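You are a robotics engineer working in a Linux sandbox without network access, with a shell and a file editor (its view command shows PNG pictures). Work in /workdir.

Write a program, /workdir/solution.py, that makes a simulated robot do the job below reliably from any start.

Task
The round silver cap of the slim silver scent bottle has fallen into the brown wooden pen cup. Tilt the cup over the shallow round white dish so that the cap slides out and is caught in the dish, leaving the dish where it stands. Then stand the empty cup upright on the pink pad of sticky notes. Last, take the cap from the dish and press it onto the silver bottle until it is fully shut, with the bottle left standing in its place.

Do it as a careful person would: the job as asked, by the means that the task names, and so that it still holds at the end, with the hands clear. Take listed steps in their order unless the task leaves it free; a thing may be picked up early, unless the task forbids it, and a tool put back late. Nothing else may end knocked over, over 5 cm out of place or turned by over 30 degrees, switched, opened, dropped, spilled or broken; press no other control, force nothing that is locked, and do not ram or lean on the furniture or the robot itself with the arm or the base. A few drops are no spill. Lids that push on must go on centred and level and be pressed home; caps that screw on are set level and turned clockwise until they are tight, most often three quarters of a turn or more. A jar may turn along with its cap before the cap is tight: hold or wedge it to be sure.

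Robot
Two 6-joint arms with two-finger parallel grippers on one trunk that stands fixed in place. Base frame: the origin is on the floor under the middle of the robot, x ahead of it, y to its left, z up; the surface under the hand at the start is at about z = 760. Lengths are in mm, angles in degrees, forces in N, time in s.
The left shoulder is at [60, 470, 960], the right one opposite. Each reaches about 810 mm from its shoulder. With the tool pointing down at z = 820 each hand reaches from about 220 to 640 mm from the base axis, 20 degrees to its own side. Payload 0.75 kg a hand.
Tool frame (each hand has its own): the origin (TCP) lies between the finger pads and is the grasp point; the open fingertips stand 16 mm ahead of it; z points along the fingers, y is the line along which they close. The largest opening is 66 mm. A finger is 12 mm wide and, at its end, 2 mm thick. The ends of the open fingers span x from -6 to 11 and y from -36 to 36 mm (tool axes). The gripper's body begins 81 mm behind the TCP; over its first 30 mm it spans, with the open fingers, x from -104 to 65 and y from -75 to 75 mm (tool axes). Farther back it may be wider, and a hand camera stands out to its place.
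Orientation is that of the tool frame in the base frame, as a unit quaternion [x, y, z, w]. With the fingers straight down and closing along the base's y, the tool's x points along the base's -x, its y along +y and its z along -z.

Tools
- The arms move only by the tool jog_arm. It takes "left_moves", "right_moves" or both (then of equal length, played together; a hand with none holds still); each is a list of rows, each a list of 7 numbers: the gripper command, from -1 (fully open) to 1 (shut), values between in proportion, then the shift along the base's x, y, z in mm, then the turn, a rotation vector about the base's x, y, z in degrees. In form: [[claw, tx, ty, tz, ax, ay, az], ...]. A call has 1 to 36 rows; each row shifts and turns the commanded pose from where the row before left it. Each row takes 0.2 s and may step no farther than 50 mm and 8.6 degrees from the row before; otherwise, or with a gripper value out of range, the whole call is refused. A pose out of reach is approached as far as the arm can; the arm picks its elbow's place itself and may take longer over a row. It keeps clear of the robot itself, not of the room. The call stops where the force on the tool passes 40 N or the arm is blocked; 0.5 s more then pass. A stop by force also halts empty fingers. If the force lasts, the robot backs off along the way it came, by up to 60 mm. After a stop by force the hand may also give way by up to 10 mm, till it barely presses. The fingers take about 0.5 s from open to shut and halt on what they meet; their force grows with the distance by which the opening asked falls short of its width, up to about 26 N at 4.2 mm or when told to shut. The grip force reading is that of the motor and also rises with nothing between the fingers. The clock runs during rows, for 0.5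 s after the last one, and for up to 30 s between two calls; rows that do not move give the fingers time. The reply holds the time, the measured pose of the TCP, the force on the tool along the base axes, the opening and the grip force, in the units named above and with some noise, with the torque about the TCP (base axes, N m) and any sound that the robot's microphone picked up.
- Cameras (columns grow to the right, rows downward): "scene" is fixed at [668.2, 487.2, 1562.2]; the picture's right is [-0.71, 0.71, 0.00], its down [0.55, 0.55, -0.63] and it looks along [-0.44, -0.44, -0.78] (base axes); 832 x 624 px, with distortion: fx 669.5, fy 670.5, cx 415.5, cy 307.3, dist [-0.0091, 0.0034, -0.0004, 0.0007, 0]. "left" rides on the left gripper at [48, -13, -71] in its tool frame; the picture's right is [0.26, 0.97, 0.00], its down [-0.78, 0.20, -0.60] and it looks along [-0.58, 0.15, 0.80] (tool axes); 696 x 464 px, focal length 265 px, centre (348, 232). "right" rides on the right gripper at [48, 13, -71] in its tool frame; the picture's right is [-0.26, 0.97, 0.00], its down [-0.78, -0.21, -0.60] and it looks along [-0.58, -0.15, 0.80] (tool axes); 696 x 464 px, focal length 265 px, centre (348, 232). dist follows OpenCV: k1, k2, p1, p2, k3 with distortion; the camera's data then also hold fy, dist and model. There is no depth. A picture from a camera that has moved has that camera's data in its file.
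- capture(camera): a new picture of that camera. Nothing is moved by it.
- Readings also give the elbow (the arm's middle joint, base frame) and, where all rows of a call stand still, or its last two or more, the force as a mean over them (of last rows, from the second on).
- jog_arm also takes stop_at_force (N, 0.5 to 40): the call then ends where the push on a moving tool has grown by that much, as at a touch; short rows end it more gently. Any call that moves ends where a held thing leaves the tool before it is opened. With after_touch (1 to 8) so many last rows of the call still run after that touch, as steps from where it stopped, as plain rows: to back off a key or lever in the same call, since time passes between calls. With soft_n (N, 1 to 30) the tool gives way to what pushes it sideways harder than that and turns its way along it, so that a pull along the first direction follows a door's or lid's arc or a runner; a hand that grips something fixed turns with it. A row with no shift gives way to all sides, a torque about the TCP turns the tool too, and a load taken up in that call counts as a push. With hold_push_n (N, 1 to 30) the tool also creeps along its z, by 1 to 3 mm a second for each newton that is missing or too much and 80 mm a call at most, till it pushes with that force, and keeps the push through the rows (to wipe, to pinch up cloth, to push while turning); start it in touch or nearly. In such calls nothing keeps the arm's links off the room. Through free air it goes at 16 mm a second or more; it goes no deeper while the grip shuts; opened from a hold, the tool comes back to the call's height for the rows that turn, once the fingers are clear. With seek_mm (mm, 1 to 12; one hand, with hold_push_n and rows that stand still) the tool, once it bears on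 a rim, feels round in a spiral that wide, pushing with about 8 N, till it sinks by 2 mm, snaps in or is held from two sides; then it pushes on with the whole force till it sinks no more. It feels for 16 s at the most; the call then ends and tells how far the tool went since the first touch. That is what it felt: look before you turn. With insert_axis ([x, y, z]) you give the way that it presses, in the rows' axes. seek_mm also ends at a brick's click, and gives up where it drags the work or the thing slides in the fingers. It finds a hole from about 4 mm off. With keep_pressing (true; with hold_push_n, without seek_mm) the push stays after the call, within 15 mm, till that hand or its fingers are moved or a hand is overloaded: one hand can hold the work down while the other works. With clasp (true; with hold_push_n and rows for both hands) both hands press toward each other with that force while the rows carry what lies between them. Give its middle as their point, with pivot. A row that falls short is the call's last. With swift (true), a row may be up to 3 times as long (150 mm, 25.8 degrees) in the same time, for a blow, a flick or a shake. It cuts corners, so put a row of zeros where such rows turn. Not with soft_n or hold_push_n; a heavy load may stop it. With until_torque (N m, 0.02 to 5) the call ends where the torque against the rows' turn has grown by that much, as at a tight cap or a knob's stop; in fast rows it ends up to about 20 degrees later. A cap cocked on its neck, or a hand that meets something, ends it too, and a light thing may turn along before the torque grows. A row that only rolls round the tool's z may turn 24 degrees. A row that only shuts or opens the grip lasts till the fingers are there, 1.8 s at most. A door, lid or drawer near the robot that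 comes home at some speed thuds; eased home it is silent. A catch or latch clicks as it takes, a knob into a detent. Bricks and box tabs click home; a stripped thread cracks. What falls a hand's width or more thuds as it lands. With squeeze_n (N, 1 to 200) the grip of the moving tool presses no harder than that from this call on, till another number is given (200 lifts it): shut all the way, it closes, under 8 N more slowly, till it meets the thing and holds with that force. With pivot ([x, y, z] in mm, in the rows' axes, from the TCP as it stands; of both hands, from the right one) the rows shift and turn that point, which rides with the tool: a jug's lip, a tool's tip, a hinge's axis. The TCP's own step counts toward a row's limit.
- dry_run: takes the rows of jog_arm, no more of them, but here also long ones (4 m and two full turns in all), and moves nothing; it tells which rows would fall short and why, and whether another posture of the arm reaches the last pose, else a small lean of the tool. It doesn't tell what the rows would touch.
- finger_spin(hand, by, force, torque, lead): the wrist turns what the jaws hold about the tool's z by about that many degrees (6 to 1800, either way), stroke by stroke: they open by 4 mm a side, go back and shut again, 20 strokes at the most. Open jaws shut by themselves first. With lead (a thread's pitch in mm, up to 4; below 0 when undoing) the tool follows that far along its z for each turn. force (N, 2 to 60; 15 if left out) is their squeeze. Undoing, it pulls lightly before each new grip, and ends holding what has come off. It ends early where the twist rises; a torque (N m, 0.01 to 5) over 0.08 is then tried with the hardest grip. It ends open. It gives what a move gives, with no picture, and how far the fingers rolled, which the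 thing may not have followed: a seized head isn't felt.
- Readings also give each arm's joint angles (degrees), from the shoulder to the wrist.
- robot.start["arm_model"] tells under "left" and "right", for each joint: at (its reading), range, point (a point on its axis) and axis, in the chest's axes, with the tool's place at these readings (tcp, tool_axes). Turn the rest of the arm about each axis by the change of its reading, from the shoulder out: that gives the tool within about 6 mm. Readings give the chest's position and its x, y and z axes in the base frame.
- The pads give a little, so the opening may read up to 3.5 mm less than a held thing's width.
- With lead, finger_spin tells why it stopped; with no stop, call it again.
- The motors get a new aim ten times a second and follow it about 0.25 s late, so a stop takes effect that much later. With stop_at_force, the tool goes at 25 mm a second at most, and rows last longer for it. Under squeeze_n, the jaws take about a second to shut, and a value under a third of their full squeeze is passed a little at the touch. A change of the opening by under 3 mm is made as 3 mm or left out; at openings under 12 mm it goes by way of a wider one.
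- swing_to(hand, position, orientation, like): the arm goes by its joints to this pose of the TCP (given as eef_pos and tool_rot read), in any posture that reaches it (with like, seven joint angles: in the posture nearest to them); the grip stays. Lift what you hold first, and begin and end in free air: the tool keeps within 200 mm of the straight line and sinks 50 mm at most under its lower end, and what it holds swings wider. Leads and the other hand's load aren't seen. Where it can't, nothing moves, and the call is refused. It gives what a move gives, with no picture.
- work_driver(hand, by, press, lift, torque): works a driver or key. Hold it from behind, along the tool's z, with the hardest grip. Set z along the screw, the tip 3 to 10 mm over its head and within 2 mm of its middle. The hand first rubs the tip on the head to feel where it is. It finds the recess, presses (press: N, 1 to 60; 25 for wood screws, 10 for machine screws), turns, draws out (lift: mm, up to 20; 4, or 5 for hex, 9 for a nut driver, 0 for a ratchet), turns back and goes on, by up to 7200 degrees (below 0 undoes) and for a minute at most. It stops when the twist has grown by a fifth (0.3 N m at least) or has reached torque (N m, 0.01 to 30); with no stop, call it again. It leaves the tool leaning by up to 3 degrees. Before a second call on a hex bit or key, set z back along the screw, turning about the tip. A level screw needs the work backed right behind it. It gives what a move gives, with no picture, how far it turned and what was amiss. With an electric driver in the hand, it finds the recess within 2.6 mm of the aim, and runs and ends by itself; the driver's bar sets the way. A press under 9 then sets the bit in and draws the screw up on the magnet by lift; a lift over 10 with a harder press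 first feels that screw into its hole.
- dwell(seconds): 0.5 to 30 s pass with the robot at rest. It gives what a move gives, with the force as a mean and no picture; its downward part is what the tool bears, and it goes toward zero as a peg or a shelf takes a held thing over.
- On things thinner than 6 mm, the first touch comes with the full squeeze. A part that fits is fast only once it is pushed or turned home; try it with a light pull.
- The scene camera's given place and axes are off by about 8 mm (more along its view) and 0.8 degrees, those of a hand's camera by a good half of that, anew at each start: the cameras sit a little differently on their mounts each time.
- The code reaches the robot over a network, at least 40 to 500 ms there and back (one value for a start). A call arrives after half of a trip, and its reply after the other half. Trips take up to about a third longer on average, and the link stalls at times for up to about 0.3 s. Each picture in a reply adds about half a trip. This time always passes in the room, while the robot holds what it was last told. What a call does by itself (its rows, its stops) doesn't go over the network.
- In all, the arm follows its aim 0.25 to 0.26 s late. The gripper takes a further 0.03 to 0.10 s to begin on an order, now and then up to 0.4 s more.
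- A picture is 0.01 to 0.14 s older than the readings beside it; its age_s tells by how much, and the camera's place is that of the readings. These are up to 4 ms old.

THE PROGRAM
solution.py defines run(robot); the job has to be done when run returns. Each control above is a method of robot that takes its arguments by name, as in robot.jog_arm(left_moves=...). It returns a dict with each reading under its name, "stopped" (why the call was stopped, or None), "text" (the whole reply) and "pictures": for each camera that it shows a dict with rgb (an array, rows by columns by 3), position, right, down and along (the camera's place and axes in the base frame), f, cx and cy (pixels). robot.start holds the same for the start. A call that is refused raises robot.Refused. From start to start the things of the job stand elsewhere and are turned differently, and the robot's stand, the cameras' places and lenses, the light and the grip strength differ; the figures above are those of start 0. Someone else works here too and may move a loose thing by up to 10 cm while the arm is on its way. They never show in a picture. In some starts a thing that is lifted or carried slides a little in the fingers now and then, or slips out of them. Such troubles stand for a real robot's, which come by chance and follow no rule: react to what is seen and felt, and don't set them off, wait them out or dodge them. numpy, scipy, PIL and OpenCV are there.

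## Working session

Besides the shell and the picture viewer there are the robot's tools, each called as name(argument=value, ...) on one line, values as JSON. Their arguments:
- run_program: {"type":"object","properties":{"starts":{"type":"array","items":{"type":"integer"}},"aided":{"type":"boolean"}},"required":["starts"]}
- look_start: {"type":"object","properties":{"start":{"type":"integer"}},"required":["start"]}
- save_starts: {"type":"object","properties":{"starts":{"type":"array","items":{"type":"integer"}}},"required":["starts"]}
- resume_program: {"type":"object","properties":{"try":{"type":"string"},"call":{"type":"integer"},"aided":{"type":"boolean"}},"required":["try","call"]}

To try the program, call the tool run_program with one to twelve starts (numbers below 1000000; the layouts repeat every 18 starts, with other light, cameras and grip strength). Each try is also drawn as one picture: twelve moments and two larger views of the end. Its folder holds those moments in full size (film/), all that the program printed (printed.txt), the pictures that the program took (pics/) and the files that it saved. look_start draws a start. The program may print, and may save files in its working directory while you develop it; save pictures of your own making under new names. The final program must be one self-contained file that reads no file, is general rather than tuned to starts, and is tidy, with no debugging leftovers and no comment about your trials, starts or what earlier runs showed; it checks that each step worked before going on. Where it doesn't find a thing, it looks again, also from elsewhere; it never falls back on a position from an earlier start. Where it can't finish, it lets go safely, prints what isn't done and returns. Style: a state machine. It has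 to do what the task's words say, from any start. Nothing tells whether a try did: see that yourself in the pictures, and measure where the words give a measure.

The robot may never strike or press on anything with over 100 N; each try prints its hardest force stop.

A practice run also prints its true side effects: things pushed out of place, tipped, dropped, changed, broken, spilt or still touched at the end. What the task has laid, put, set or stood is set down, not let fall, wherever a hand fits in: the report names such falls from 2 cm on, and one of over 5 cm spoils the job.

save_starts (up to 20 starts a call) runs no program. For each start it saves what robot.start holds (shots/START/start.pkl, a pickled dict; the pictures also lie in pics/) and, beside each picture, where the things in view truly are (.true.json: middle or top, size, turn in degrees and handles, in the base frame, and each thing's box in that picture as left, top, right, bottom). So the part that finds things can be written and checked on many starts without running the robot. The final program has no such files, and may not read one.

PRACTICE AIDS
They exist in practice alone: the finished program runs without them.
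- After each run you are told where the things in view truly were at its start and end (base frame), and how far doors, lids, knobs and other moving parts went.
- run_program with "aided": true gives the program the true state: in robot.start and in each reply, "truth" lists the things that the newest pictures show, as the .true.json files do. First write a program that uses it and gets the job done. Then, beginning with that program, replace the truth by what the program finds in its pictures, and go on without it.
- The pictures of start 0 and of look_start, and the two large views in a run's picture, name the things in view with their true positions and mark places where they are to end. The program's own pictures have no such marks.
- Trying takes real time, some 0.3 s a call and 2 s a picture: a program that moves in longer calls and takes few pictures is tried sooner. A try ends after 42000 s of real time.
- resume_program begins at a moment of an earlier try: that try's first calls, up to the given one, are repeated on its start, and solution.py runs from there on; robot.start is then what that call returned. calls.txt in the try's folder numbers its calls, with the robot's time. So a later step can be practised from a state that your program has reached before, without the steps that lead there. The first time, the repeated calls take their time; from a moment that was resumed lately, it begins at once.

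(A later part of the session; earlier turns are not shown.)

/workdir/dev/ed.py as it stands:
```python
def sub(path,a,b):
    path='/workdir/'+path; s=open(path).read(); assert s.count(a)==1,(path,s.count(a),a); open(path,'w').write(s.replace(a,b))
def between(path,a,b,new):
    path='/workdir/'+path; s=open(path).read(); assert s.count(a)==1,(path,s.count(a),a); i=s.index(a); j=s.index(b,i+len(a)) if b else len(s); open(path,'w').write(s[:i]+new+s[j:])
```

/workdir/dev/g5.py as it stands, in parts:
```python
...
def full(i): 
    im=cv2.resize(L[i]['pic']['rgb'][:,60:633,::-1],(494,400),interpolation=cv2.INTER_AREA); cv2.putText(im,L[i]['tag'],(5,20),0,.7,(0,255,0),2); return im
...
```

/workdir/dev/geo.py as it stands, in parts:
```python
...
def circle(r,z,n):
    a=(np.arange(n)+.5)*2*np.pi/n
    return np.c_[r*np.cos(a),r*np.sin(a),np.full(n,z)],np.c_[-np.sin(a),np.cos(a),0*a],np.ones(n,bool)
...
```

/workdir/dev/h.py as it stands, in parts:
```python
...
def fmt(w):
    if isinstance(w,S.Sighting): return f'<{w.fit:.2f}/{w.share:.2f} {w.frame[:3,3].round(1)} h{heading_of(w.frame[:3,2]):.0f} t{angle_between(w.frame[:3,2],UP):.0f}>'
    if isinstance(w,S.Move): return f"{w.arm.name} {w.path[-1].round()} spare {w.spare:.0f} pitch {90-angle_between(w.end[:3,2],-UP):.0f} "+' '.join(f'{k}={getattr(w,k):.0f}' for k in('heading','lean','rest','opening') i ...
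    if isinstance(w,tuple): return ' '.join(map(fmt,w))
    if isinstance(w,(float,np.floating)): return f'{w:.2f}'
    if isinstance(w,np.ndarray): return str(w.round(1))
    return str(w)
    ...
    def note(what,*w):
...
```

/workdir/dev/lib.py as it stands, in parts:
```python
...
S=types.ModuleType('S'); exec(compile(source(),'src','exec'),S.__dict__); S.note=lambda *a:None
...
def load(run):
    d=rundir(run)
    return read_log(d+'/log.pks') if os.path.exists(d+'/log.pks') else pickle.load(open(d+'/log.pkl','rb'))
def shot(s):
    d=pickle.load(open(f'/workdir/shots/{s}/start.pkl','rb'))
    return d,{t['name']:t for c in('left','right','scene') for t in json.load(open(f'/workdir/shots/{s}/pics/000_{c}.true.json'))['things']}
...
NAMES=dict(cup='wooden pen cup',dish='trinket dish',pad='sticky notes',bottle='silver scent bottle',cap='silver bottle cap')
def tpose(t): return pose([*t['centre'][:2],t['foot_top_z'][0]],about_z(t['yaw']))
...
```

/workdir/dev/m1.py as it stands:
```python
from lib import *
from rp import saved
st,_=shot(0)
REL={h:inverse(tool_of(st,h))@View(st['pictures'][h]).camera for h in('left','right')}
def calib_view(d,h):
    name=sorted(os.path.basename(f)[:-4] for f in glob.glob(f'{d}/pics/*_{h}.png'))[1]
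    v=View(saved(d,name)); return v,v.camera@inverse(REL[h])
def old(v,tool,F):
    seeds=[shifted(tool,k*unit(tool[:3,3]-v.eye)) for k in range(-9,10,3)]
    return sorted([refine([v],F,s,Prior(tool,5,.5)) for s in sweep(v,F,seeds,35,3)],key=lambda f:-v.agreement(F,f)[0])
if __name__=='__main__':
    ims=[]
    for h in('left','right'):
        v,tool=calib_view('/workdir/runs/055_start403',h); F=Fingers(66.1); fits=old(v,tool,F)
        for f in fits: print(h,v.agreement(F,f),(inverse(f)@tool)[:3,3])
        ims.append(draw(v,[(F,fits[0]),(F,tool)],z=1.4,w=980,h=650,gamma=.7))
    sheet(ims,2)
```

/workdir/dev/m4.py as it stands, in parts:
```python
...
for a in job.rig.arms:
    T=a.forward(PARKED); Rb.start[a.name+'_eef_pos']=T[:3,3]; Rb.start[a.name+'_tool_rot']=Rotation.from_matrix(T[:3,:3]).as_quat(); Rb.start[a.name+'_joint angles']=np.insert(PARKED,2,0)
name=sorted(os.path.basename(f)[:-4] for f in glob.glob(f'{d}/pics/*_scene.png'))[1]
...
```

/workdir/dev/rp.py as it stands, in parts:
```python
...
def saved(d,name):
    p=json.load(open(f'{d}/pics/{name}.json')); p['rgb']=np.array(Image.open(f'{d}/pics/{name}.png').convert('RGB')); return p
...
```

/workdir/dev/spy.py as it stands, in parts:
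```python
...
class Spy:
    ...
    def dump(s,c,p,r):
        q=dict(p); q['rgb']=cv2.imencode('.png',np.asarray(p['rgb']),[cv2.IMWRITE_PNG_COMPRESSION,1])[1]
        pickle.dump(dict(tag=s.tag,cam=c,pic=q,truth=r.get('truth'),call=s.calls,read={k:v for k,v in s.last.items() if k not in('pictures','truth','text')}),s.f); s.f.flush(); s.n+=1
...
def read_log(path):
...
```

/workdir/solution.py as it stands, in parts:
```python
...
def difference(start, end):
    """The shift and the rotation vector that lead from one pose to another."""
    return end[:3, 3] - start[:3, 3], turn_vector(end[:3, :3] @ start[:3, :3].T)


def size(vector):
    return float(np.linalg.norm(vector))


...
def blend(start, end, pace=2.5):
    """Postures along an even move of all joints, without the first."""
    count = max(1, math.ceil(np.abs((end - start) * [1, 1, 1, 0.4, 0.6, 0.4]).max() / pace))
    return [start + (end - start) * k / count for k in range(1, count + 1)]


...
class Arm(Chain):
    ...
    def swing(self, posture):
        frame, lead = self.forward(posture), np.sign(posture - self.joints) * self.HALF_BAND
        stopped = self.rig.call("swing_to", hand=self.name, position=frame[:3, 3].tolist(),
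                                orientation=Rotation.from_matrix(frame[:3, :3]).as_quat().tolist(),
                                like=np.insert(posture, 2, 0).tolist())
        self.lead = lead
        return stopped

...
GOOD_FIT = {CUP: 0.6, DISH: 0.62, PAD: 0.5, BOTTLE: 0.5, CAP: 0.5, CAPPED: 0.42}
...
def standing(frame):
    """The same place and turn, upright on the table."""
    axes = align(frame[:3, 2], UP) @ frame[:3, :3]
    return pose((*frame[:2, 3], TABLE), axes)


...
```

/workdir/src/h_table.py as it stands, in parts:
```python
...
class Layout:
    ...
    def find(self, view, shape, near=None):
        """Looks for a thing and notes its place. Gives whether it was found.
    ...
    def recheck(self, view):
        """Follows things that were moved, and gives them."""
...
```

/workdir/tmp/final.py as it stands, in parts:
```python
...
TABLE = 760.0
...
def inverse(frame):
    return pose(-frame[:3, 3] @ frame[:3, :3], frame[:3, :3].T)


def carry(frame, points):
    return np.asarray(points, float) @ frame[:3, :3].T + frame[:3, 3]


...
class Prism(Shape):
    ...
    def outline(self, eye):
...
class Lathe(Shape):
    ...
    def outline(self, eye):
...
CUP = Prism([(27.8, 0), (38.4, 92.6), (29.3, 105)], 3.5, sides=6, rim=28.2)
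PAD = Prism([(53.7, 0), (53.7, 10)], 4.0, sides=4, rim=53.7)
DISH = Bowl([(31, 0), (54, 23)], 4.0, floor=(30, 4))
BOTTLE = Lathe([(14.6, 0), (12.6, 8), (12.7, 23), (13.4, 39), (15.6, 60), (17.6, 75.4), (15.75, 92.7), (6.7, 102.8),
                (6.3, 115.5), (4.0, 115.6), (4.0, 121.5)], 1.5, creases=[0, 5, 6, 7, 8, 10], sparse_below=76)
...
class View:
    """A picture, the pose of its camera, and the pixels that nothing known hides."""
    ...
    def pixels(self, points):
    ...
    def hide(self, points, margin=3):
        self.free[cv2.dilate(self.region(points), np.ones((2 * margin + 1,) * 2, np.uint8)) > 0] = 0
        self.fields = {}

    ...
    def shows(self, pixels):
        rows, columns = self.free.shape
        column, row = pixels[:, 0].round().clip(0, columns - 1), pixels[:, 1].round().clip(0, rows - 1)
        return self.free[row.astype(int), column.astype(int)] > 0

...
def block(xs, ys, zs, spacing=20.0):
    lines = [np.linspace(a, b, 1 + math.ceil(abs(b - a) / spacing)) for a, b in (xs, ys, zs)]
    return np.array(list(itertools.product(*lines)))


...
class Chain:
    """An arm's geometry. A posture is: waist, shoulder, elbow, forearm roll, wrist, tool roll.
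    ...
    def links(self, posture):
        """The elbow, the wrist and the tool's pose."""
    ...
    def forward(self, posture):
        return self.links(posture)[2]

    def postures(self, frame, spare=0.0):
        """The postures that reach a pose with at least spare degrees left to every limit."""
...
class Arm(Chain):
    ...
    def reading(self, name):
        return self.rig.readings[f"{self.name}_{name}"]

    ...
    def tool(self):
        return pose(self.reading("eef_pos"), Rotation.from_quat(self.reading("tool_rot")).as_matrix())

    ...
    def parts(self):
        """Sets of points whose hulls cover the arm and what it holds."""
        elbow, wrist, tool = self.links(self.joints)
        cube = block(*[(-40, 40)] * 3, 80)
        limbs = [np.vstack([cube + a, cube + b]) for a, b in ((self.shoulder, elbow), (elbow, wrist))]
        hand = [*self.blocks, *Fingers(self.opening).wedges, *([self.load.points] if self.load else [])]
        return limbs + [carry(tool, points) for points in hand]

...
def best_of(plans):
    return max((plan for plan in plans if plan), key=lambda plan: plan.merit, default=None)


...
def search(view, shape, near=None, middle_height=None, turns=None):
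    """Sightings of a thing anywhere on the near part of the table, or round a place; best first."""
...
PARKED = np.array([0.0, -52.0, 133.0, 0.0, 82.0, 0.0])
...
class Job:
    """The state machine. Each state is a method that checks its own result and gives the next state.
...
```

```bash
cd /workdir/dev; cat > p4.py <<'EOF'
from lib import *
cams={}
for f in glob.glob('/workdir/runs/*_start*/pics/000_scene.json')+glob.glob('/workdir/shots/*/pics/000_scene.json'):
    s=f.split('/')[3].split('start')[-1]; cams[int(s)]=json.load(open(f))
P=np.array([c['position'] for c in cams.values()]); print(len(cams),P.min(0),P.max(0))
for s in sorted(cams,key=lambda s:(s%18,s)):
    if s%18 in(0,1,2): print(s%18,s,np.round(cams[s]['position']),np.round(cams[s]['along'],2),round(cams[s]['f']))
lay=[shot(s)[1] for s in range(18)]
pickle.dump((cams,lay),open('/workdir/tmp/cams.pkl','wb'))
for k in('cup','dish','pad','bottle'):
    Q=np.array([l[NAMES[k]]['centre'] for l in lay if NAMES[k] in l]); print(k,len(Q),Q.min(0),Q.max(0))
im=np.full((700,700,3),255,np.uint8)
def px(p): return (int(350-p[1]/4),int(450-p[0]/4))
for p in P: cv2.circle(im,px(p),3,(255,0,0),-1)
cv2.circle(im,px(cams[523]['position']),7,(0,0,255),1)
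for l in lay:
    for k,c in(('cup',(0,60,120)),('dish',(150,150,150)),('pad',(200,100,255)),('bottle',(0,160,0))):
        if NAMES[k] in l: cv2.circle(im,px(l[NAMES[k]]['centre']),3,c,-1)
for y in(470,-470): cv2.circle(im,px((60,y)),8,(0,0,0),-1)
cv2.imwrite('/workdir/tmp/m.png',im)
print(Chain('left').links(PARKED))
EOF
python3 p4.py; grep -h -A1 "find cup <0\.[0-5]" ../runs/*/dbg.txt | cut -c1-150 | head -30
```

```text
86 [-158.7 -496.1 1332.1] [ 993.7 1029.8 2281. ]
0 0 [ 668.  487. 1562.] [-0.44 -0.44 -0.78] 670
0 18 [ 781. -210. 1465.] [-0.6   0.39 -0.7 ] 823
0 306 [ 624. -358. 1461.] [-0.45  0.57 -0.69] 838
0 414 [ 820.  156. 1548.] [-0.63  0.04 -0.78] 838
0 504 [ 868. -195. 1379.] [-0.72  0.4  -0.57] 775
0 522 [ 775.  653. 1870.] [-0.41 -0.44 -0.8 ] 838
1 1 [ 604.  648. 1664.] [-0.33 -0.43 -0.84] 675
1 19 [ 530.  623. 1777.] [-0.23 -0.45 -0.86] 547
1 415 [ 901.  347. 1720.] [-0.57 -0.24 -0.79] 597
1 505 [ 786.  371. 1678.] [-0.55 -0.14 -0.83] 768
1 523 [-159.  787. 2035.] [ 0.36 -0.47 -0.81] 797
2 2 [ 814.  582. 1852.] [-0.37 -0.43 -0.82] 838
2 416 [ 826.  149. 1588.] [-0.54 -0.14 -0.83] 694
2 506 [ 737.  627. 1338.] [-0.46 -0.68 -0.57] 690
cup 18 [330.  24. 812.] [608. 305. 812.]
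dish 18 [ 344. -117.  772.] [530. 246. 772.]
pad 18 [302.  11. 765.] [561. 562. 765.]
bottle 18 [ 357. -221.  819.] [524.  53. 819.]
(array([-139.46,  470.  , 1191.98]), array([ 156.84,  470.  , 1238.91]), array([[  -0.96,    0.  ,    0.29,  215.32],
       [   0.  ,    1.  ,    0.  ,  470.  ],
       [  -0.29,    0.  ,   -0.96, 1047.65],
       [   0.  ,    0.  ,    0.  ,    1.  ]]))
29 find cup <0.41/1.00 [427.5 204.  761.8] h-170 t1> <0.41/1.00 [429.9 191.2 761.2] h-177 t1> | 
-- reach_cup 29 48.5
--
289 find cup <0.53/1.00 [584.9 266.6 760.4] h-43 t2> <0.52/1.00 [538.5 231.  759.4] h-54 t2> | 
289 moved ['cup'] | cup [558.0, 231.0, 801.0] t87 dish [487.0, 42.0, 772.0] t0 pad [562.0, 240.0, 765.0] t0 bottle [429.0, -139.0, 819.0] t0 cap [283.
--
135 find cup <0.38/1.00 [601.1 304.2 758.7] h-82 t0> <0.22/0.99 [598.3 330.5 760.3] h-105 t0> | 
-- reach_cup 135 260.4
--
48 find cup <0.43/0.59 [287.5 279.1 760. ] h172 t0> <0.26/0.98 [303.7 319.6 760.1] h-147 t0> | 
48 plan right [ 44.   3. 106.   0.  61.   0.] spare 117 pitch 80  | 
--
227 find cup <0.26/0.99 [372.4  21.8 760.7] h10 t3> <0.22/1.00 [ 488.7 -114.   759.7] h-0 t0> | 
227 plan left [ 39.  -4. 114.  -0.  59.   0.] spare 114 pitch 80  | 
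--
231 find cup <0.22/1.00 [373.8 392.9 760.7] h-116 t1> <0.18/1.00 [379.8 422.9 762.9] h-91 t1> | 
-- reach_cup 231 496.3
--
243 find cup <0.21/1.00 [732.7 691.5 758.4] h-108 t1> | 
243 plan left [ 15. -23. 133.  -0.  60.  -0.] spare 107 pitch 80  | 
--
257 find cup <0.39/0.87 [354.4 357.1 755.4] h47 t1> <0.25/1.00 [360.8 391.9 761.1] h-58 t1> | 
-- reach_cup 257 639.4
--
269 find cup <0.18/1.00 [729.6 685.9 761.6] h-44 t1> | 
269 plan left [ 15. -23. 133.  -0.  60.  -0.] spare 107 pitch 80  | 
272 find cup <0.19/1.00 [515.1 390.1 755.1] h-61 t1> <0.16/1.00 [384.5 421.3 760.7] h-51 t0> | 
-- reach_cup 272 720.0
--
284 find cup <0.19/1.00 [733.8 693.3 758.5] h-114 t1> | 
```

View /workdir/tmp/m.png

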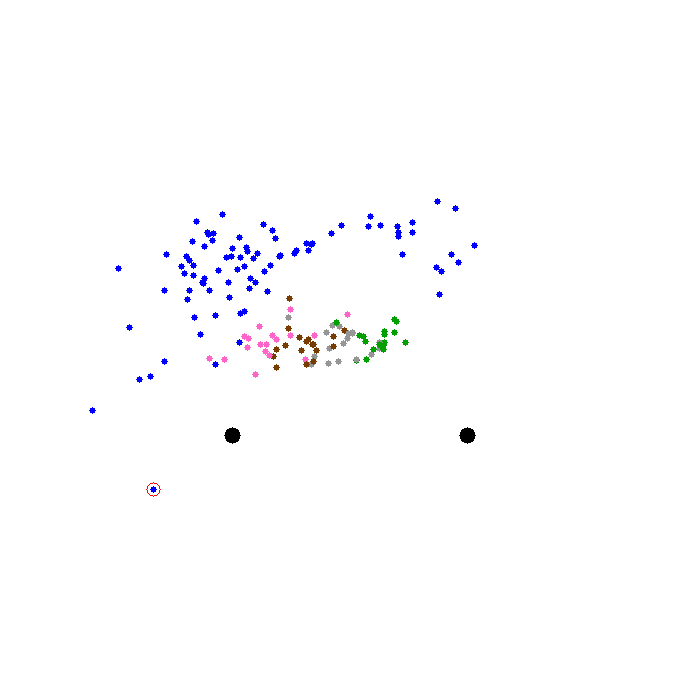

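View /workdir/runs/076_start516/film.png

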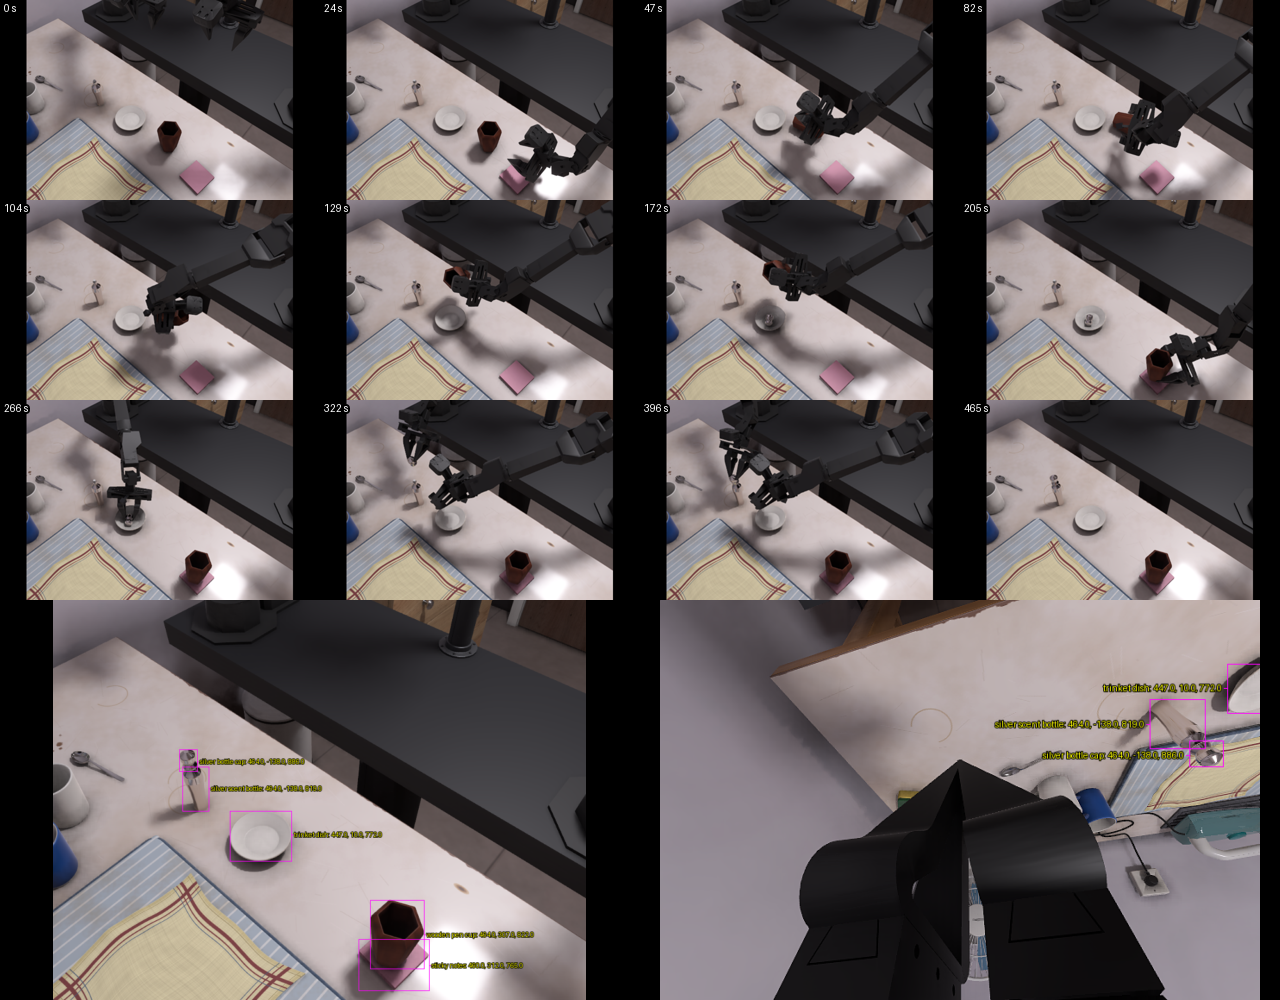

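```bash
cd /workdir/dev; cat > p5.py <<'EOF'
from m1 import *
cams,lay=pickle.load(open('/workdir/tmp/cams.pkl','rb'))
class Rb:
    start=dict(st); Refused=Exception
job=S.Job(Rb)
def put(a,q):
    T=a.forward(q); Rb.start[a.name+'_eef_pos']=T[:3,3]; Rb.start[a.name+'_tool_rot']=Rotation.from_matrix(T[:3,:3]).as_quat(); Rb.start[a.name+'_joint angles']=np.insert(q,2,0)
strip=block((280,600),(-280,600),(TABLE,TABLE+100),40)
if __name__=='__main__':
  for s,c in sorted(cams.items(),key=lambda kv:kv[1]['position'][0])[:16]:
    c=dict(c,rgb=np.zeros((624,832,3))); v0=View(c); out=[]
    for a in job.rig.arms:
        for w in(0,-25,-50,-75,-100) if a.name=='left' else (0,):
            v=copy.copy(v0); v.free=v0.free.copy(); put(a,PARKED+[w,0,0,0,0,0])
            for p in a.parts(): v.hide(p,8)
            bad=sum(any(v.shows(v.outline(sh,tpose(l[NAMES[k]]))[1]).mean()<.8*v0.shows(v0.outline(sh,tpose(l[NAMES[k]]))[1]).mean() for k,sh in(('cup',CUP),('dish',DISH),('pad',PAD),('bottle',BOTTLE))) for l in lay)
            out.append(f"{a.name[0]}{w}: {100*(v0.shows(v0.pixels(strip)).mean()-v.shows(v.pixels(strip)).mean()):.0f}%/{bad}")
    print(s,np.round(c['position']),*out)
EOF
python3 p5.py
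cat > p6.py <<'EOF'
from m1 import *
import h as H
L=S.Layout
fs=sorted(glob.glob('/workdir/runs/076_*/pics/000_scene.json')+glob.glob('/workdir/runs/068_*/pics/000_scene.json'))
cams,lay=pickle.load(open('/workdir/tmp/cams.pkl','rb'))
for f in fs[int(sys.argv[1])::2]:
    d=f.split('/pics')[0]; s=int(d.split('start')[-1]); v=View(saved(d,'006_scene' if os.path.exists(d+'/pics/006_scene.png') else '000_scene'))
    v.hide(carry(tpose(lay[s%18][NAMES['cup']]),CUP.hull),22)
    u=best_of(search(v,CUP,None,29.,L.CUP_LYING)+search(v,CUP,None,57.,L.CUP_LEANING))
    print(s,u and H.fmt(u),u and round(u.merit,2),flush=True)
EOF
python3 p6.py 0 > ../tmp/a.txt & python3 p6.py 1; wait; cat ../tmp/a.txt
```

```text
523 [-159.  787. 2035.] l0: 16%/16 l-25: 16%/15 l-50: 13%/8 l-75: 6%/2 l-100: 5%/3 r0: 0%/0
406 [ 159. 1030. 2281.] l0: 3%/3 l-25: 2%/1 l-50: 0%/0 l-75: 0%/0 l-100: 0%/0 r0: 0%/0
510 [ 284.  843. 1407.] l0: 4%/0 l-25: 0%/0 l-50: 0%/0 l-75: 0%/0 l-100: 0%/0 r0: 0%/0
304 [ 293.  796. 1389.] l0: 3%/0 l-25: 0%/0 l-50: 0%/0 l-75: 0%/0 l-100: 0%/0 r0: 0%/0
17 [ 343.  539. 1527.] l0: 0%/0 l-25: 0%/0 l-50: 0%/0 l-75: 0%/0 l-100: 0%/0 r0: 0%/0
411 [ 354.  740. 1436.] l0: 0%/0 l-25: 0%/0 l-50: 0%/0 l-75: 0%/0 l-100: 0%/0 r0: 0%/0
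4 [ 431.  440. 1576.] l0: 0%/0 l-25: 0%/0 l-50: 0%/0 l-75: 0%/0 l-100: 0%/0 r0: 0%/0
318 [ 461.  599. 1536.] l0: 0%/0 l-25: 0%/0 l-50: 0%/0 l-75: 0%/0 l-100: 0%/0 r0: 0%/0
7 [ 488.  883. 1440.] l0: 0%/0 l-25: 0%/0 l-50: 0%/0 l-75: 0%/0 l-100: 0%/0 r0: 0%/0
19 [ 530.  623. 1777.] l0: 0%/0 l-25: 0%/0 l-50: 0%/0 l-75: 0%/0 l-100: 0%/0 r0: 0%/0
519 [ 536.  539. 1587.] l0: 0%/0 l-25: 0%/0 l-50: 0%/0 l-75: 0%/0 l-100: 0%/0 r0: 0%/0
11 [ 546.  437. 1491.] l0: 0%/0 l-25: 0%/0 l-50: 0%/0 l-75: 0%/0 l-100: 0%/0 r0: 0%/0
317 [ 554.  422. 1499.] l0: 0%/0 l-25: 0%/0 l-50: 0%/0 l-75: 0%/0 l-100: 0%/0 r0: 0%/0
1 [ 604.  648. 1664.] l0: 0%/0 l-25: 0%/0 l-50: 0%/0 l-75: 0%/0 l-100: 0%/0 r0: 0%/0
518 [ 611.  481. 1588.] l0: 0%/0 l-25: 0%/0 l-50: 0%/0 l-75: 0%/0 l-100: 0%/0 r0: 0%/0
306 [ 624. -358. 1461.] l0: 0%/0 l-25: 0%/0 l-50: 0%/0 l-75: 0%/0 l-100: 0%/0 r0: 0%/0
501 <0.63/1.00 [259.3 -26.2 782. ] h91 t82> 0.63
503 None None
505 None None
507 None None
509 None None
511 <0.56/1.00 [320.7 563.7 782.1] h-63 t84> 0.56
513 None None
515 None None
517 None None
519 None None
521 None None
523 <0.62/1.00 [706.1  -0.2 769.2] h96 t8> 0.62
500 None None
502 <0.41/1.00 [ 695.2 -152.1  788.9] h1 t86> 0.41
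504 None None
506 None None
508 <0.42/1.00 [ 739.8 -268.2  782.2] h-1 t86> 0.42
510 <0.49/1.00 [292.9 162.1 779. ] h180 t81> 0.49
512 None None
514 None None
516 None None
518 None None
520 None None
522 <0.50/1.00 [ 698.8 -145.1  782.6] h-16 t85> 0.5
```

```bash
cd /workdir/dev; cat > p7.py <<'EOF'
from m1 import *
import h as H
L=S.Layout
ds=[os.path.dirname(f) for f in glob.glob('/workdir/runs/*/dbg.txt') if re.search(r'find cup <0\.[0-5]',open(f).read())]
for d in sorted(ds):
    last=None
    for l in read_log(d+'/log.pks'):
        T={t['name']:t for t in l['truth'] or []}; c=T.get(NAMES['cup'])
        if l['cam']=='scene' and l['tag']=='survey' and c and c['tilt']>8 and c['centre'][2]<830 and c['centre']!=last:
            last=c['centre']; v=View(l['pic'])
            a,b=best_of(search(v,CUP,None,29.,L.CUP_LYING)),best_of(search(v,CUP,None,57.,L.CUP_LEANING))
            print(d[-12:],c['centre'],c['tilt'],'lie',a and H.fmt(a),'lean',b and H.fmt(b),flush=True)
d='/workdir/runs/076_start516'
for f in sorted(glob.glob(d+'/pics/*_scene.png'))[3:5]:
    v=View(saved(d,os.path.basename(f)[:-4])); a,b=best_of(search(v,CUP,None,29.,L.CUP_LYING)),best_of(search(v,CUP,None,57.,L.CUP_LEANING)); print(f[-14:],a and H.fmt(a),b and H.fmt(b))
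EOF
python3 p7.py; ls ../runs/076_start516/pics/*.png | sed 's/.*\///;s/.png//' | tr '\n' ' '; sed -n 112,135p ../runs/076_start516/calls.txt | tr '\n' ';'
```

```text
s/033_start6 [396.0, 169.0, 791.0] 87 lie <1.10/1.00 [402.5 104.3 789.2] h97 t87> lean <0.42/1.00 [414.3 193.2 765.3] h-61 t11>
000_left 000_right 000_scene 001_left 003_right 006_scene 007_left 008_right 012_scene 013_left 017_left 022_left 024_left 029_left 036_scene 040_scene 041_left 045_left 047_left 050_left 054_left 062_scene 065_left 067_left 068_scene 084_left 089_scene 091_left 093_left 094_scene 095_left 098_left 101_left 108_left 113_left 120_right 122_right 124_right 126_right 131_right 142_scene 146_right 149_right 154_left 156_right 157_left 166_right 167_left 169_right 170_left 182_right 184_right 185_left 191_right 192_left 196_right 198_left 211_right 218_right 219_left 229_right 232_right 235_right 254_scene 112 287.8 s jog_arm;113 288.1 s capture;114 293.2 s jog_arm;115 294.7 s swing_to;116 296.3 s jog_arm;117 296.7 s capture;118 304.7 s jog_arm;119 305.0 s capture;120 320.4 s jog_arm;121 321.7 s jog_arm;122 323.1 s jog_arm;123 323.4 s capture;124 332.1 s jog_arm;125 332.4 s capture;126 333.9 s capture;127 336.5 s jog_arm;128 337.7 s jog_arm;129 338.7 s jog_arm;130 339.8 s jog_arm;131 340.9 s jog_arm;132 341.9 s jog_arm;133 343.0 s jog_arm;134 343.4 s capture;135 344.9 s capture;Traceback (most recent call last):
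  File "/workdir/dev/p7.py", line 7, in <module>
    for l in read_log(d+'/log.pks'):
             ~~~~~~~~^^^^^^^^^^^^^^
  File "/workdir/dev/spy.py", line 28, in read_log
    with open(path,'rb') as f:
         ~~~~^^^^^^^^^^^
FileNotFoundError: [Errno 2] No such file or directory: '/workdir/runs/036_start2/log.pks'
```

```bash
cd /workdir/dev; sed -i "s#for l in read_log(d+'/log.pks'):#for l in (read_log(d+'/log.pks') if os.path.exists(d+'/log.pks') else []):#" p7.py; sed -i "s#\[3:5\]#[3:4]#" p7.py; python3 p7.py; grep -l "find cup <0\.[0-5]" ../runs/*/dbg.txt; for d in $(grep -l "find cup <0\.[0-5]" ../runs/*/dbg.txt); do ls $(dirname $d) | tr '\n' ' '; echo; done
```

```text
s/033_start6 [396.0, 169.0, 791.0] 87 lie <1.10/1.00 [402.5 104.3 789.2] h97 t87> lean <0.42/1.00 [414.3 193.2 765.3] h-61 t11>
/040_start60 [379.0, 155.0, 791.0] 87 lie <1.08/1.00 [385.5 203.8 800.8] h-118 t84> lean <0.41/1.00 [374.  141.8 757.1] h60 t9>
/040_start60 [585.0, 297.0, 799.0] 97 lie <1.12/1.00 [602.5 334.1 805.5] h-137 t92> lean <0.52/1.00 [557.4 275.3 755.8] h51 t15>
075_start504 [444.0, 292.0, 819.0] 20 lie <0.75/1.00 [481.1 291.  783.3] h151 t87> lean <0.94/1.00 [456.1 306.  764.7] h-87 t18>
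/036_scene.png <1.16/1.00 [393.4  91.8 796.8] h107 t87> <0.43/1.00 [395.4 168.2 762.6] h54 t13>
../runs/033_start6/dbg.txt
../runs/036_start2/dbg.txt
../runs/040_start60/dbg.txt
../runs/043_start21/dbg.txt
../runs/044_start41/dbg.txt
../runs/075_start504/dbg.txt
calls.txt dbg.txt film.png log.pks printed.txt solution.py 
calls.txt dbg.txt film.png printed.txt solution.py 
calls.txt dbg.txt film.png log.pks printed.txt solution.py 
calls.txt dbg.txt film.png log.pks printed.txt solution.py 
calls.txt dbg.txt film.png printed.txt solution.py 
calls.txt dbg.txt film film.png log.pks moves.pks pics printed.txt solution.py 
```

```bash
cd /workdir/dev; sed -n 96,120p ../runs/076_start516/calls.txt | tr '\n' ';'; python3 - <<'EOF'
from m1 import *
d='/workdir/runs/076_start516'; a=Chain('right')
for n in('126','131','146','149'):
    v=View(saved(d,n+'_right')); tool=v.camera@inverse(REL['right']); print(n,tool[:3,3],[q.round() for q in a.postures(tool,-10)])
EOF
grep -h -B3 "fell short" ../runs/*/dbg.txt | cut -c1-170 | head -40; grep -l "fell short" ../runs/*/printed.txt
```

```text
96 255.2 s jog_arm;97 255.5 s capture;98 258.7 s jog_arm;99 259.0 s capture;100 260.7 s jog_arm;101 261.0 s capture;102 262.6 s jog_arm;103 262.9 s capture;104 264.5 s jog_arm;105 266.1 s jog_arm;106 268.1 s jog_arm;107 268.5 s capture;108 275.2 s jog_arm;109 278.6 s jog_arm;110 280.3 s jog_arm;111 281.4 s swing_to;112 287.8 s jog_arm;113 288.1 s capture;114 293.2 s jog_arm;115 294.7 s swing_to;116 296.3 s jog_arm;117 296.7 s capture;118 304.7 s jog_arm;119 305.0 s capture;120 320.4 s jog_arm;126 [441.63   3.94 795.39] [array([  54.,   47.,   72.,  -12.,   37., -155.]), array([ 54.,  47.,  72., 168., -37.,  25.])]
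131 [445.74   4.54 820.87] [array([  53.,   46.,   69.,  -12.,   41., -156.]), array([ 53.,  46.,  69., 168., -41.,  24.])]
146 [ 419.59 -196.02  939.44] [array([ 48.,   4., 124., -71.,  25.,  92.]), array([ 48.,   4., 124., 109., -25., -88.])]
149 [ 420.65 -194.07  935.17] [array([ 48.,   5., 124., -73.,  25.,  94.]), array([ 48.,   5., 124., 107., -25., -86.])]
    ~~~~~~~~^^^^^^^^^^^^^^^^
  File "src", line 1232, in travel
  File "src", line 609, in run
S.Setback: the right arm fell short of its aim
--
   [REFUSED swing_to it found no way there; nothing moved [ 35.1  19.1   0.  122.4 -62.8 -17.7  62.3] ]
   [REFUSED swing_to it found no way there; nothing moved [ 34.6  16.3   0.  121.2 -26.3  -4.3  70.6] ]
   [REFUSED swing_to it found no way there; nothing moved [ 35.4  20.5   0.  122.9 -81.1 -24.4  58.2] ]
Setback in lay_cap: the left arm fell short of its aim.
../runs/018_start2/printed.txt
../runs/041_start25/printed.txt
../runs/049_start311/printed.txt
../runs/055_start408/printed.txt
../runs/076_start516/printed.txt
```

```bash
cd /workdir/dev; python3 - <<'EOF'
from ed import *
between('src/h_table.py','''    def find(self, view, shape, near=None):
''','''    def recheck(self, view):
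''','''    def find(self, view, shape, near=None):
        """Looks for a thing and notes its place. Gives whether it was found. A poorer fit will do
        if it is about where the thing was before; a cup that is not upright has to fit all the better."""
        seen = best_of(search(view, shape, near))
        merit = seen.merit if seen else 0.0
        note("find", NAMES[shape], seen)
        if shape is CUP and merit < 0.75:
            upset = best_of(search(view, CUP, near, 29.0, self.CUP_LYING)
                            + search(view, CUP, near, 57.0, self.CUP_LEANING))
            note("upset", upset)
            if upset and upset.merit > max(0.72, merit + 0.3):
                self.places[CUP] = upset.frame
                return True
        again = bool(seen) and near is not None and size(seen.frame[:2, 3] - near[:2]) < 50
        if merit < GOOD_FIT[shape] - 0.12 * again:
            return False
        self.places[shape] = standing(seen.frame)
        return True

''')
EOF
grep -h "REFUSED" ../runs/0[5-7]*/dbg.txt | cut -c1-130 | head -20; grep -c swing_to ../runs/076*/calls.txt | tr '\n' ' '
cat > rs.py <<'EOF'
import sys; sys.path.insert(0,'/workdir/dev')
from lib import *
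def run(robot):
    job=S.Job(robot); arm=job.rig.arms[1]; arm.claw=1.; q=arm.joints; goal=np.array([48.,4,124,109,-25,-88]); print(q,job.rig.arms[0].joints)
    path=blend(q,goal)
    for k in range(2,len(path),2):
        f=arm.forward(path[k]); d=np.concatenate(difference(arm.tool,f))
        print(k,path[k].round(),f[:3,3].round(),end=' ')
        try: arm.swing(path[k]); print('OK',arm.joints); break
        except Setback as e: print(str(e)[20:])
EOF
printf "import sys; sys.path.insert(0,'/workdir/dev')\nfrom rs import run\n" > ../solution.py
```

```text
   [REFUSED swing_to it found no way there; nothing moved [ 38.6  26.4   0.   78.9 -87.1 -11.   92.4] ]
   [REFUSED swing_to it found no way there; nothing moved [ 37.6  25.8   0.   79.9 -95.5 -19.1  94.3] ]
   [REFUSED swing_to it found no way there; nothing moved [  36.7   25.2    0.    80.8 -103.9  -27.2   96.2] ]
   [REFUSED swing_to it found no way there; nothing moved [ 35.   12.3   0.  102.3 -89.7 -10.   15.4] ]
   [REFUSED swing_to it found no way there; nothing moved [ 32.9  10.9   0.  104.4 -94.7 -14.3  27.7] ]
   [REFUSED swing_to it found no way there; nothing moved [ 30.9   9.5   0.  106.4 -99.8 -18.7  40. ] ]
   [REFUSED swing_to it found no way there; nothing moved [ 43.4  23.9   0.  114.5 -66.5  -9.7  58.2] ]
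   [REFUSED swing_to it found no way there; nothing moved [ 43.8  23.6   0.  117.5 -76.1 -17.8  56.2] ]
   [REFUSED swing_to it found no way there; nothing moved [ 53.9  27.2   0.   98.1   6.2   4.8 -17.9] ]
   [REFUSED swing_to it found no way there; nothing moved [54.6 28.2  0.  96.8 -6.   7.5 -8.9] ]
   [REFUSED swing_to it found no way there; nothing moved [ 55.3  29.2   0.   95.5 -18.3  10.1   0. ] ]
   [REFUSED swing_to it found no way there; nothing moved [ 28.9  11.    0.  101.1 -71.7 -10.4  89.1] ]
   [REFUSED swing_to it found no way there; nothing moved [ 25.8   7.9   0.  105.9 -79.1 -18.6  85.9] ]
   [REFUSED swing_to it found no way there; nothing moved [ 22.7   4.7   0.  110.7 -86.6 -26.9  82.6] ]
   [REFUSED swing_to it found no way there; nothing moved [ 62.6  29.4   0.   85.5  73.5 -10.  -35.2] ]
   [REFUSED swing_to it found no way there; nothing moved [ 63.6  28.5   0.   87.8  79.3 -15.1 -47.5] ]
   [REFUSED swing_to it found no way there; nothing moved [ 64.6  27.5   0.   90.1  85.  -20.3 -59.8] ]
   [REFUSED swing_to it found no way there; nothing moved [ 54.   14.9   0.  104.8 108.6  -9.7 -94.6] ]
   [REFUSED swing_to it found no way there; nothing moved [  54.4   14.4    0.   106.4  120.9  -16.7 -105.8] ]
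   [REFUSED swing_to it found no way there; nothing moved [  54.8   13.9    0.   108.   133.1  -23.6 -116.9] ]
../runs/076_start512/calls.txt:11 ../runs/076_start513/calls.txt:4 ../runs/076_start514/calls.txt:4 ../runs/076_start515/calls.txt:4 ../runs/076_start516/calls.txt:5 ../runs/076_start517/calls.txt:11 ../runs/076_start518/calls.txt:12 ../runs/076_start519/calls.txt:9 ../runs/076_start520/calls.txt:9 ../runs/076_start521/calls.txt:2 ../runs/076_start522/calls.txt:9 ../runs/076_start523/calls.txt:0 
```

resume_program(try="076_start516", call=108)

```text
start 516: the program ran to its end; ended at 277 s after 1 calls; force stops 0; side effects: chrome scent/cap tipped; chrome scent/cap is still touched; picture: runs/077_start516/film.png
truly, at the start (base frame, mm): wooden pen cup middle [433.0, 176.0, 812.0], turned 36.0 degrees; trinket dish middle [447.0, 10.0, 772.0], turned -36.0 degrees; sticky notes middle [460.0, 312.0, 765.0], turned -97.0 degrees; silver scent bottle middle [464.0, -138.0, 819.0], turned 40.0 degrees
truly, at the end (base frame, mm): wooden pen cup middle [464.0, 307.0, 822.0], turned 143.0 degrees; trinket dish middle [447.0, 10.0, 772.0], turned -36.0 degrees; sticky notes middle [460.0, 312.0, 765.0], turned -97.0 degrees; silver scent bottle middle [464.0, -138.0, 819.0], turned 40.0 degrees; silver bottle cap middle [433.0, -3.0, 912.0], turned -120.0 degrees; creased handkerchief middle [718.0, 97.0, 777.0], its own corners [[576.0, 235.0, 778.0], [578.0, -24.0, 780.0], [843.0, -30.0, 777.0], [841.0, 229.0, 781.0]], 100% lying open; table ironing board middle [715.0, 100.0, 768.0], turned -90.0 degrees; mug middle [715.0, -230.0, 807.0], turned -125.0 degrees; mug middle [645.0, -330.0, 807.0], turned -80.0 degrees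; teaspoon middle [540.0, -370.0, 767.0], turned -78.0 degrees
truly, parts that move: dial turns from 0 (shut) to 355 (open) degrees: 0 at the start, 0 to 0 on the way, 0 at the end; iron heat dial turns from 0 (shut) to 270 (open) degrees: 0 at the start, 0 to 0 on the way, 0 at the end
[ 51.55  25.57  93.62  16.79   9.44 -89.49] [  3.69 -52.74 130.99  -1.1   83.03   3.76]
2 [ 51.  21. 100.  35.   3. -89.] [428. -10. 955.] OK [ 51.07  23.92  99.65  33.32   2.78 -87.6 ]
```

```bash
cd /workdir/dev; cat > rs.py <<'EOF'
import sys; sys.path.insert(0,'/workdir/dev')
from lib import *
def run(robot):
    job=S.Job(robot); rng=np.random.default_rng(1); log=[]
    for a in job.rig.arms: a.run(blend(a.joints,PARKED,4))
    arm=job.rig.arms[1]; base=np.array([50.,8,100,0,12,0]); arm.run(blend(arm.joints,base))
    for k in range(160):
        q=arm.joints; t=q+rng.uniform(-1,1,6)*[4,5,5,30,0,30]-0.25*(q-base)*[1,1,1,.3,0,.3]; t[4]=-np.sign(q[4])*rng.uniform(7,20)
        try: arm.swing(t); ok=True
        except Setback as e: ok=False
        log.append((q,t,ok,arm.joints,arm.reading('joint angles')))
    pickle.dump(log,open('sw.pkl','wb')); print(''.join('.' if l[2] else 'X' for l in log))
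EOF
```

```text
(no output)
```

run_program(starts=[0], aided=true)

```text
start 0: the program ran to its end; ended at 241 s after 163 calls; force stops 0; side effects: none; picture: runs/078_start0/film.png
truly, at the start (base frame, mm): wooden pen cup middle [451.0, 201.0, 812.0], turned -167.0 degrees; trinket dish middle [405.0, 81.0, 772.0], turned 174.0 degrees; sticky notes middle [421.0, 358.0, 765.0], turned 78.0 degrees; silver scent bottle middle [357.0, -24.0, 819.0], turned -131.0 degrees; silver bottle cap middle [451.0, 201.0, 787.0], turned -167.0 degrees; mug middle [595.0, -280.0, 807.0], turned -80.0 degrees; mug middle [665.0, -180.0, 807.0], turned -125.0 degrees; creased handkerchief middle [668.0, 147.0, 777.0], its own corners [[526.0, 285.0, 778.0], [528.0, 26.0, 780.0], [793.0, 20.0, 777.0], [791.0, 279.0, 781.0]], 100% lying open; teaspoon middle [490.0, -320.0, 767.0], turned -78.0 degrees; table ironing board middle [665.0, 150.0, 768.0], turned -90.0 degrees
truly, at the end (base frame, mm): wooden pen cup middle [451.0, 201.0, 812.0], turned -167.0 degrees; trinket dish middle [405.0, 81.0, 772.0], turned 174.0 degrees; sticky notes middle [421.0, 358.0, 765.0], turned 78.0 degrees; silver scent bottle middle [357.0, -24.0, 819.0], turned -131.0 degrees; silver bottle cap middle [451.0, 201.0, 787.0], turned -167.0 degrees; mug middle [595.0, -280.0, 807.0], turned -80.0 degrees; teaspoon middle [490.0, -320.0, 767.0], turned -78.0 degrees; mug middle [665.0, -180.0, 807.0], turned -125.0 degrees; creased handkerchief middle [668.0, 147.0, 777.0], its own corners [[526.0, 285.0, 778.0], [528.0, 26.0, 780.0], [793.0, 20.0, 777.0], [791.0, 279.0, 781.0]], 100% lying open; table ironing board middle [665.0, 150.0, 768.0], turned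 -90.0 degrees; dial middle [765.0, -150.0, 808.0], turned to 0.0 degrees (shut 0.0, open 355.0); kitchen timer middle [765.0, -150.0, 777.0], turned -90.0 degrees; mobile phone middle [525.0, 475.0, 765.0], turned 76.0 degrees; power bank middle [515.0, 575.0, 771.0], turned 108.0 degrees; coffee jar middle [705.0, -350.0, 841.0], turned 35.0 degrees
truly, parts that move: dial turns from 0 (shut) to 355 (open) degrees: 0 at the start, 0 to 0 on the way, 0 at the end; kettle switch turns from 0 (shut) to 14 (open) degrees: 0 at the start, 0 to 0 on the way, 0 at the end
................................................................................................................................................................
```

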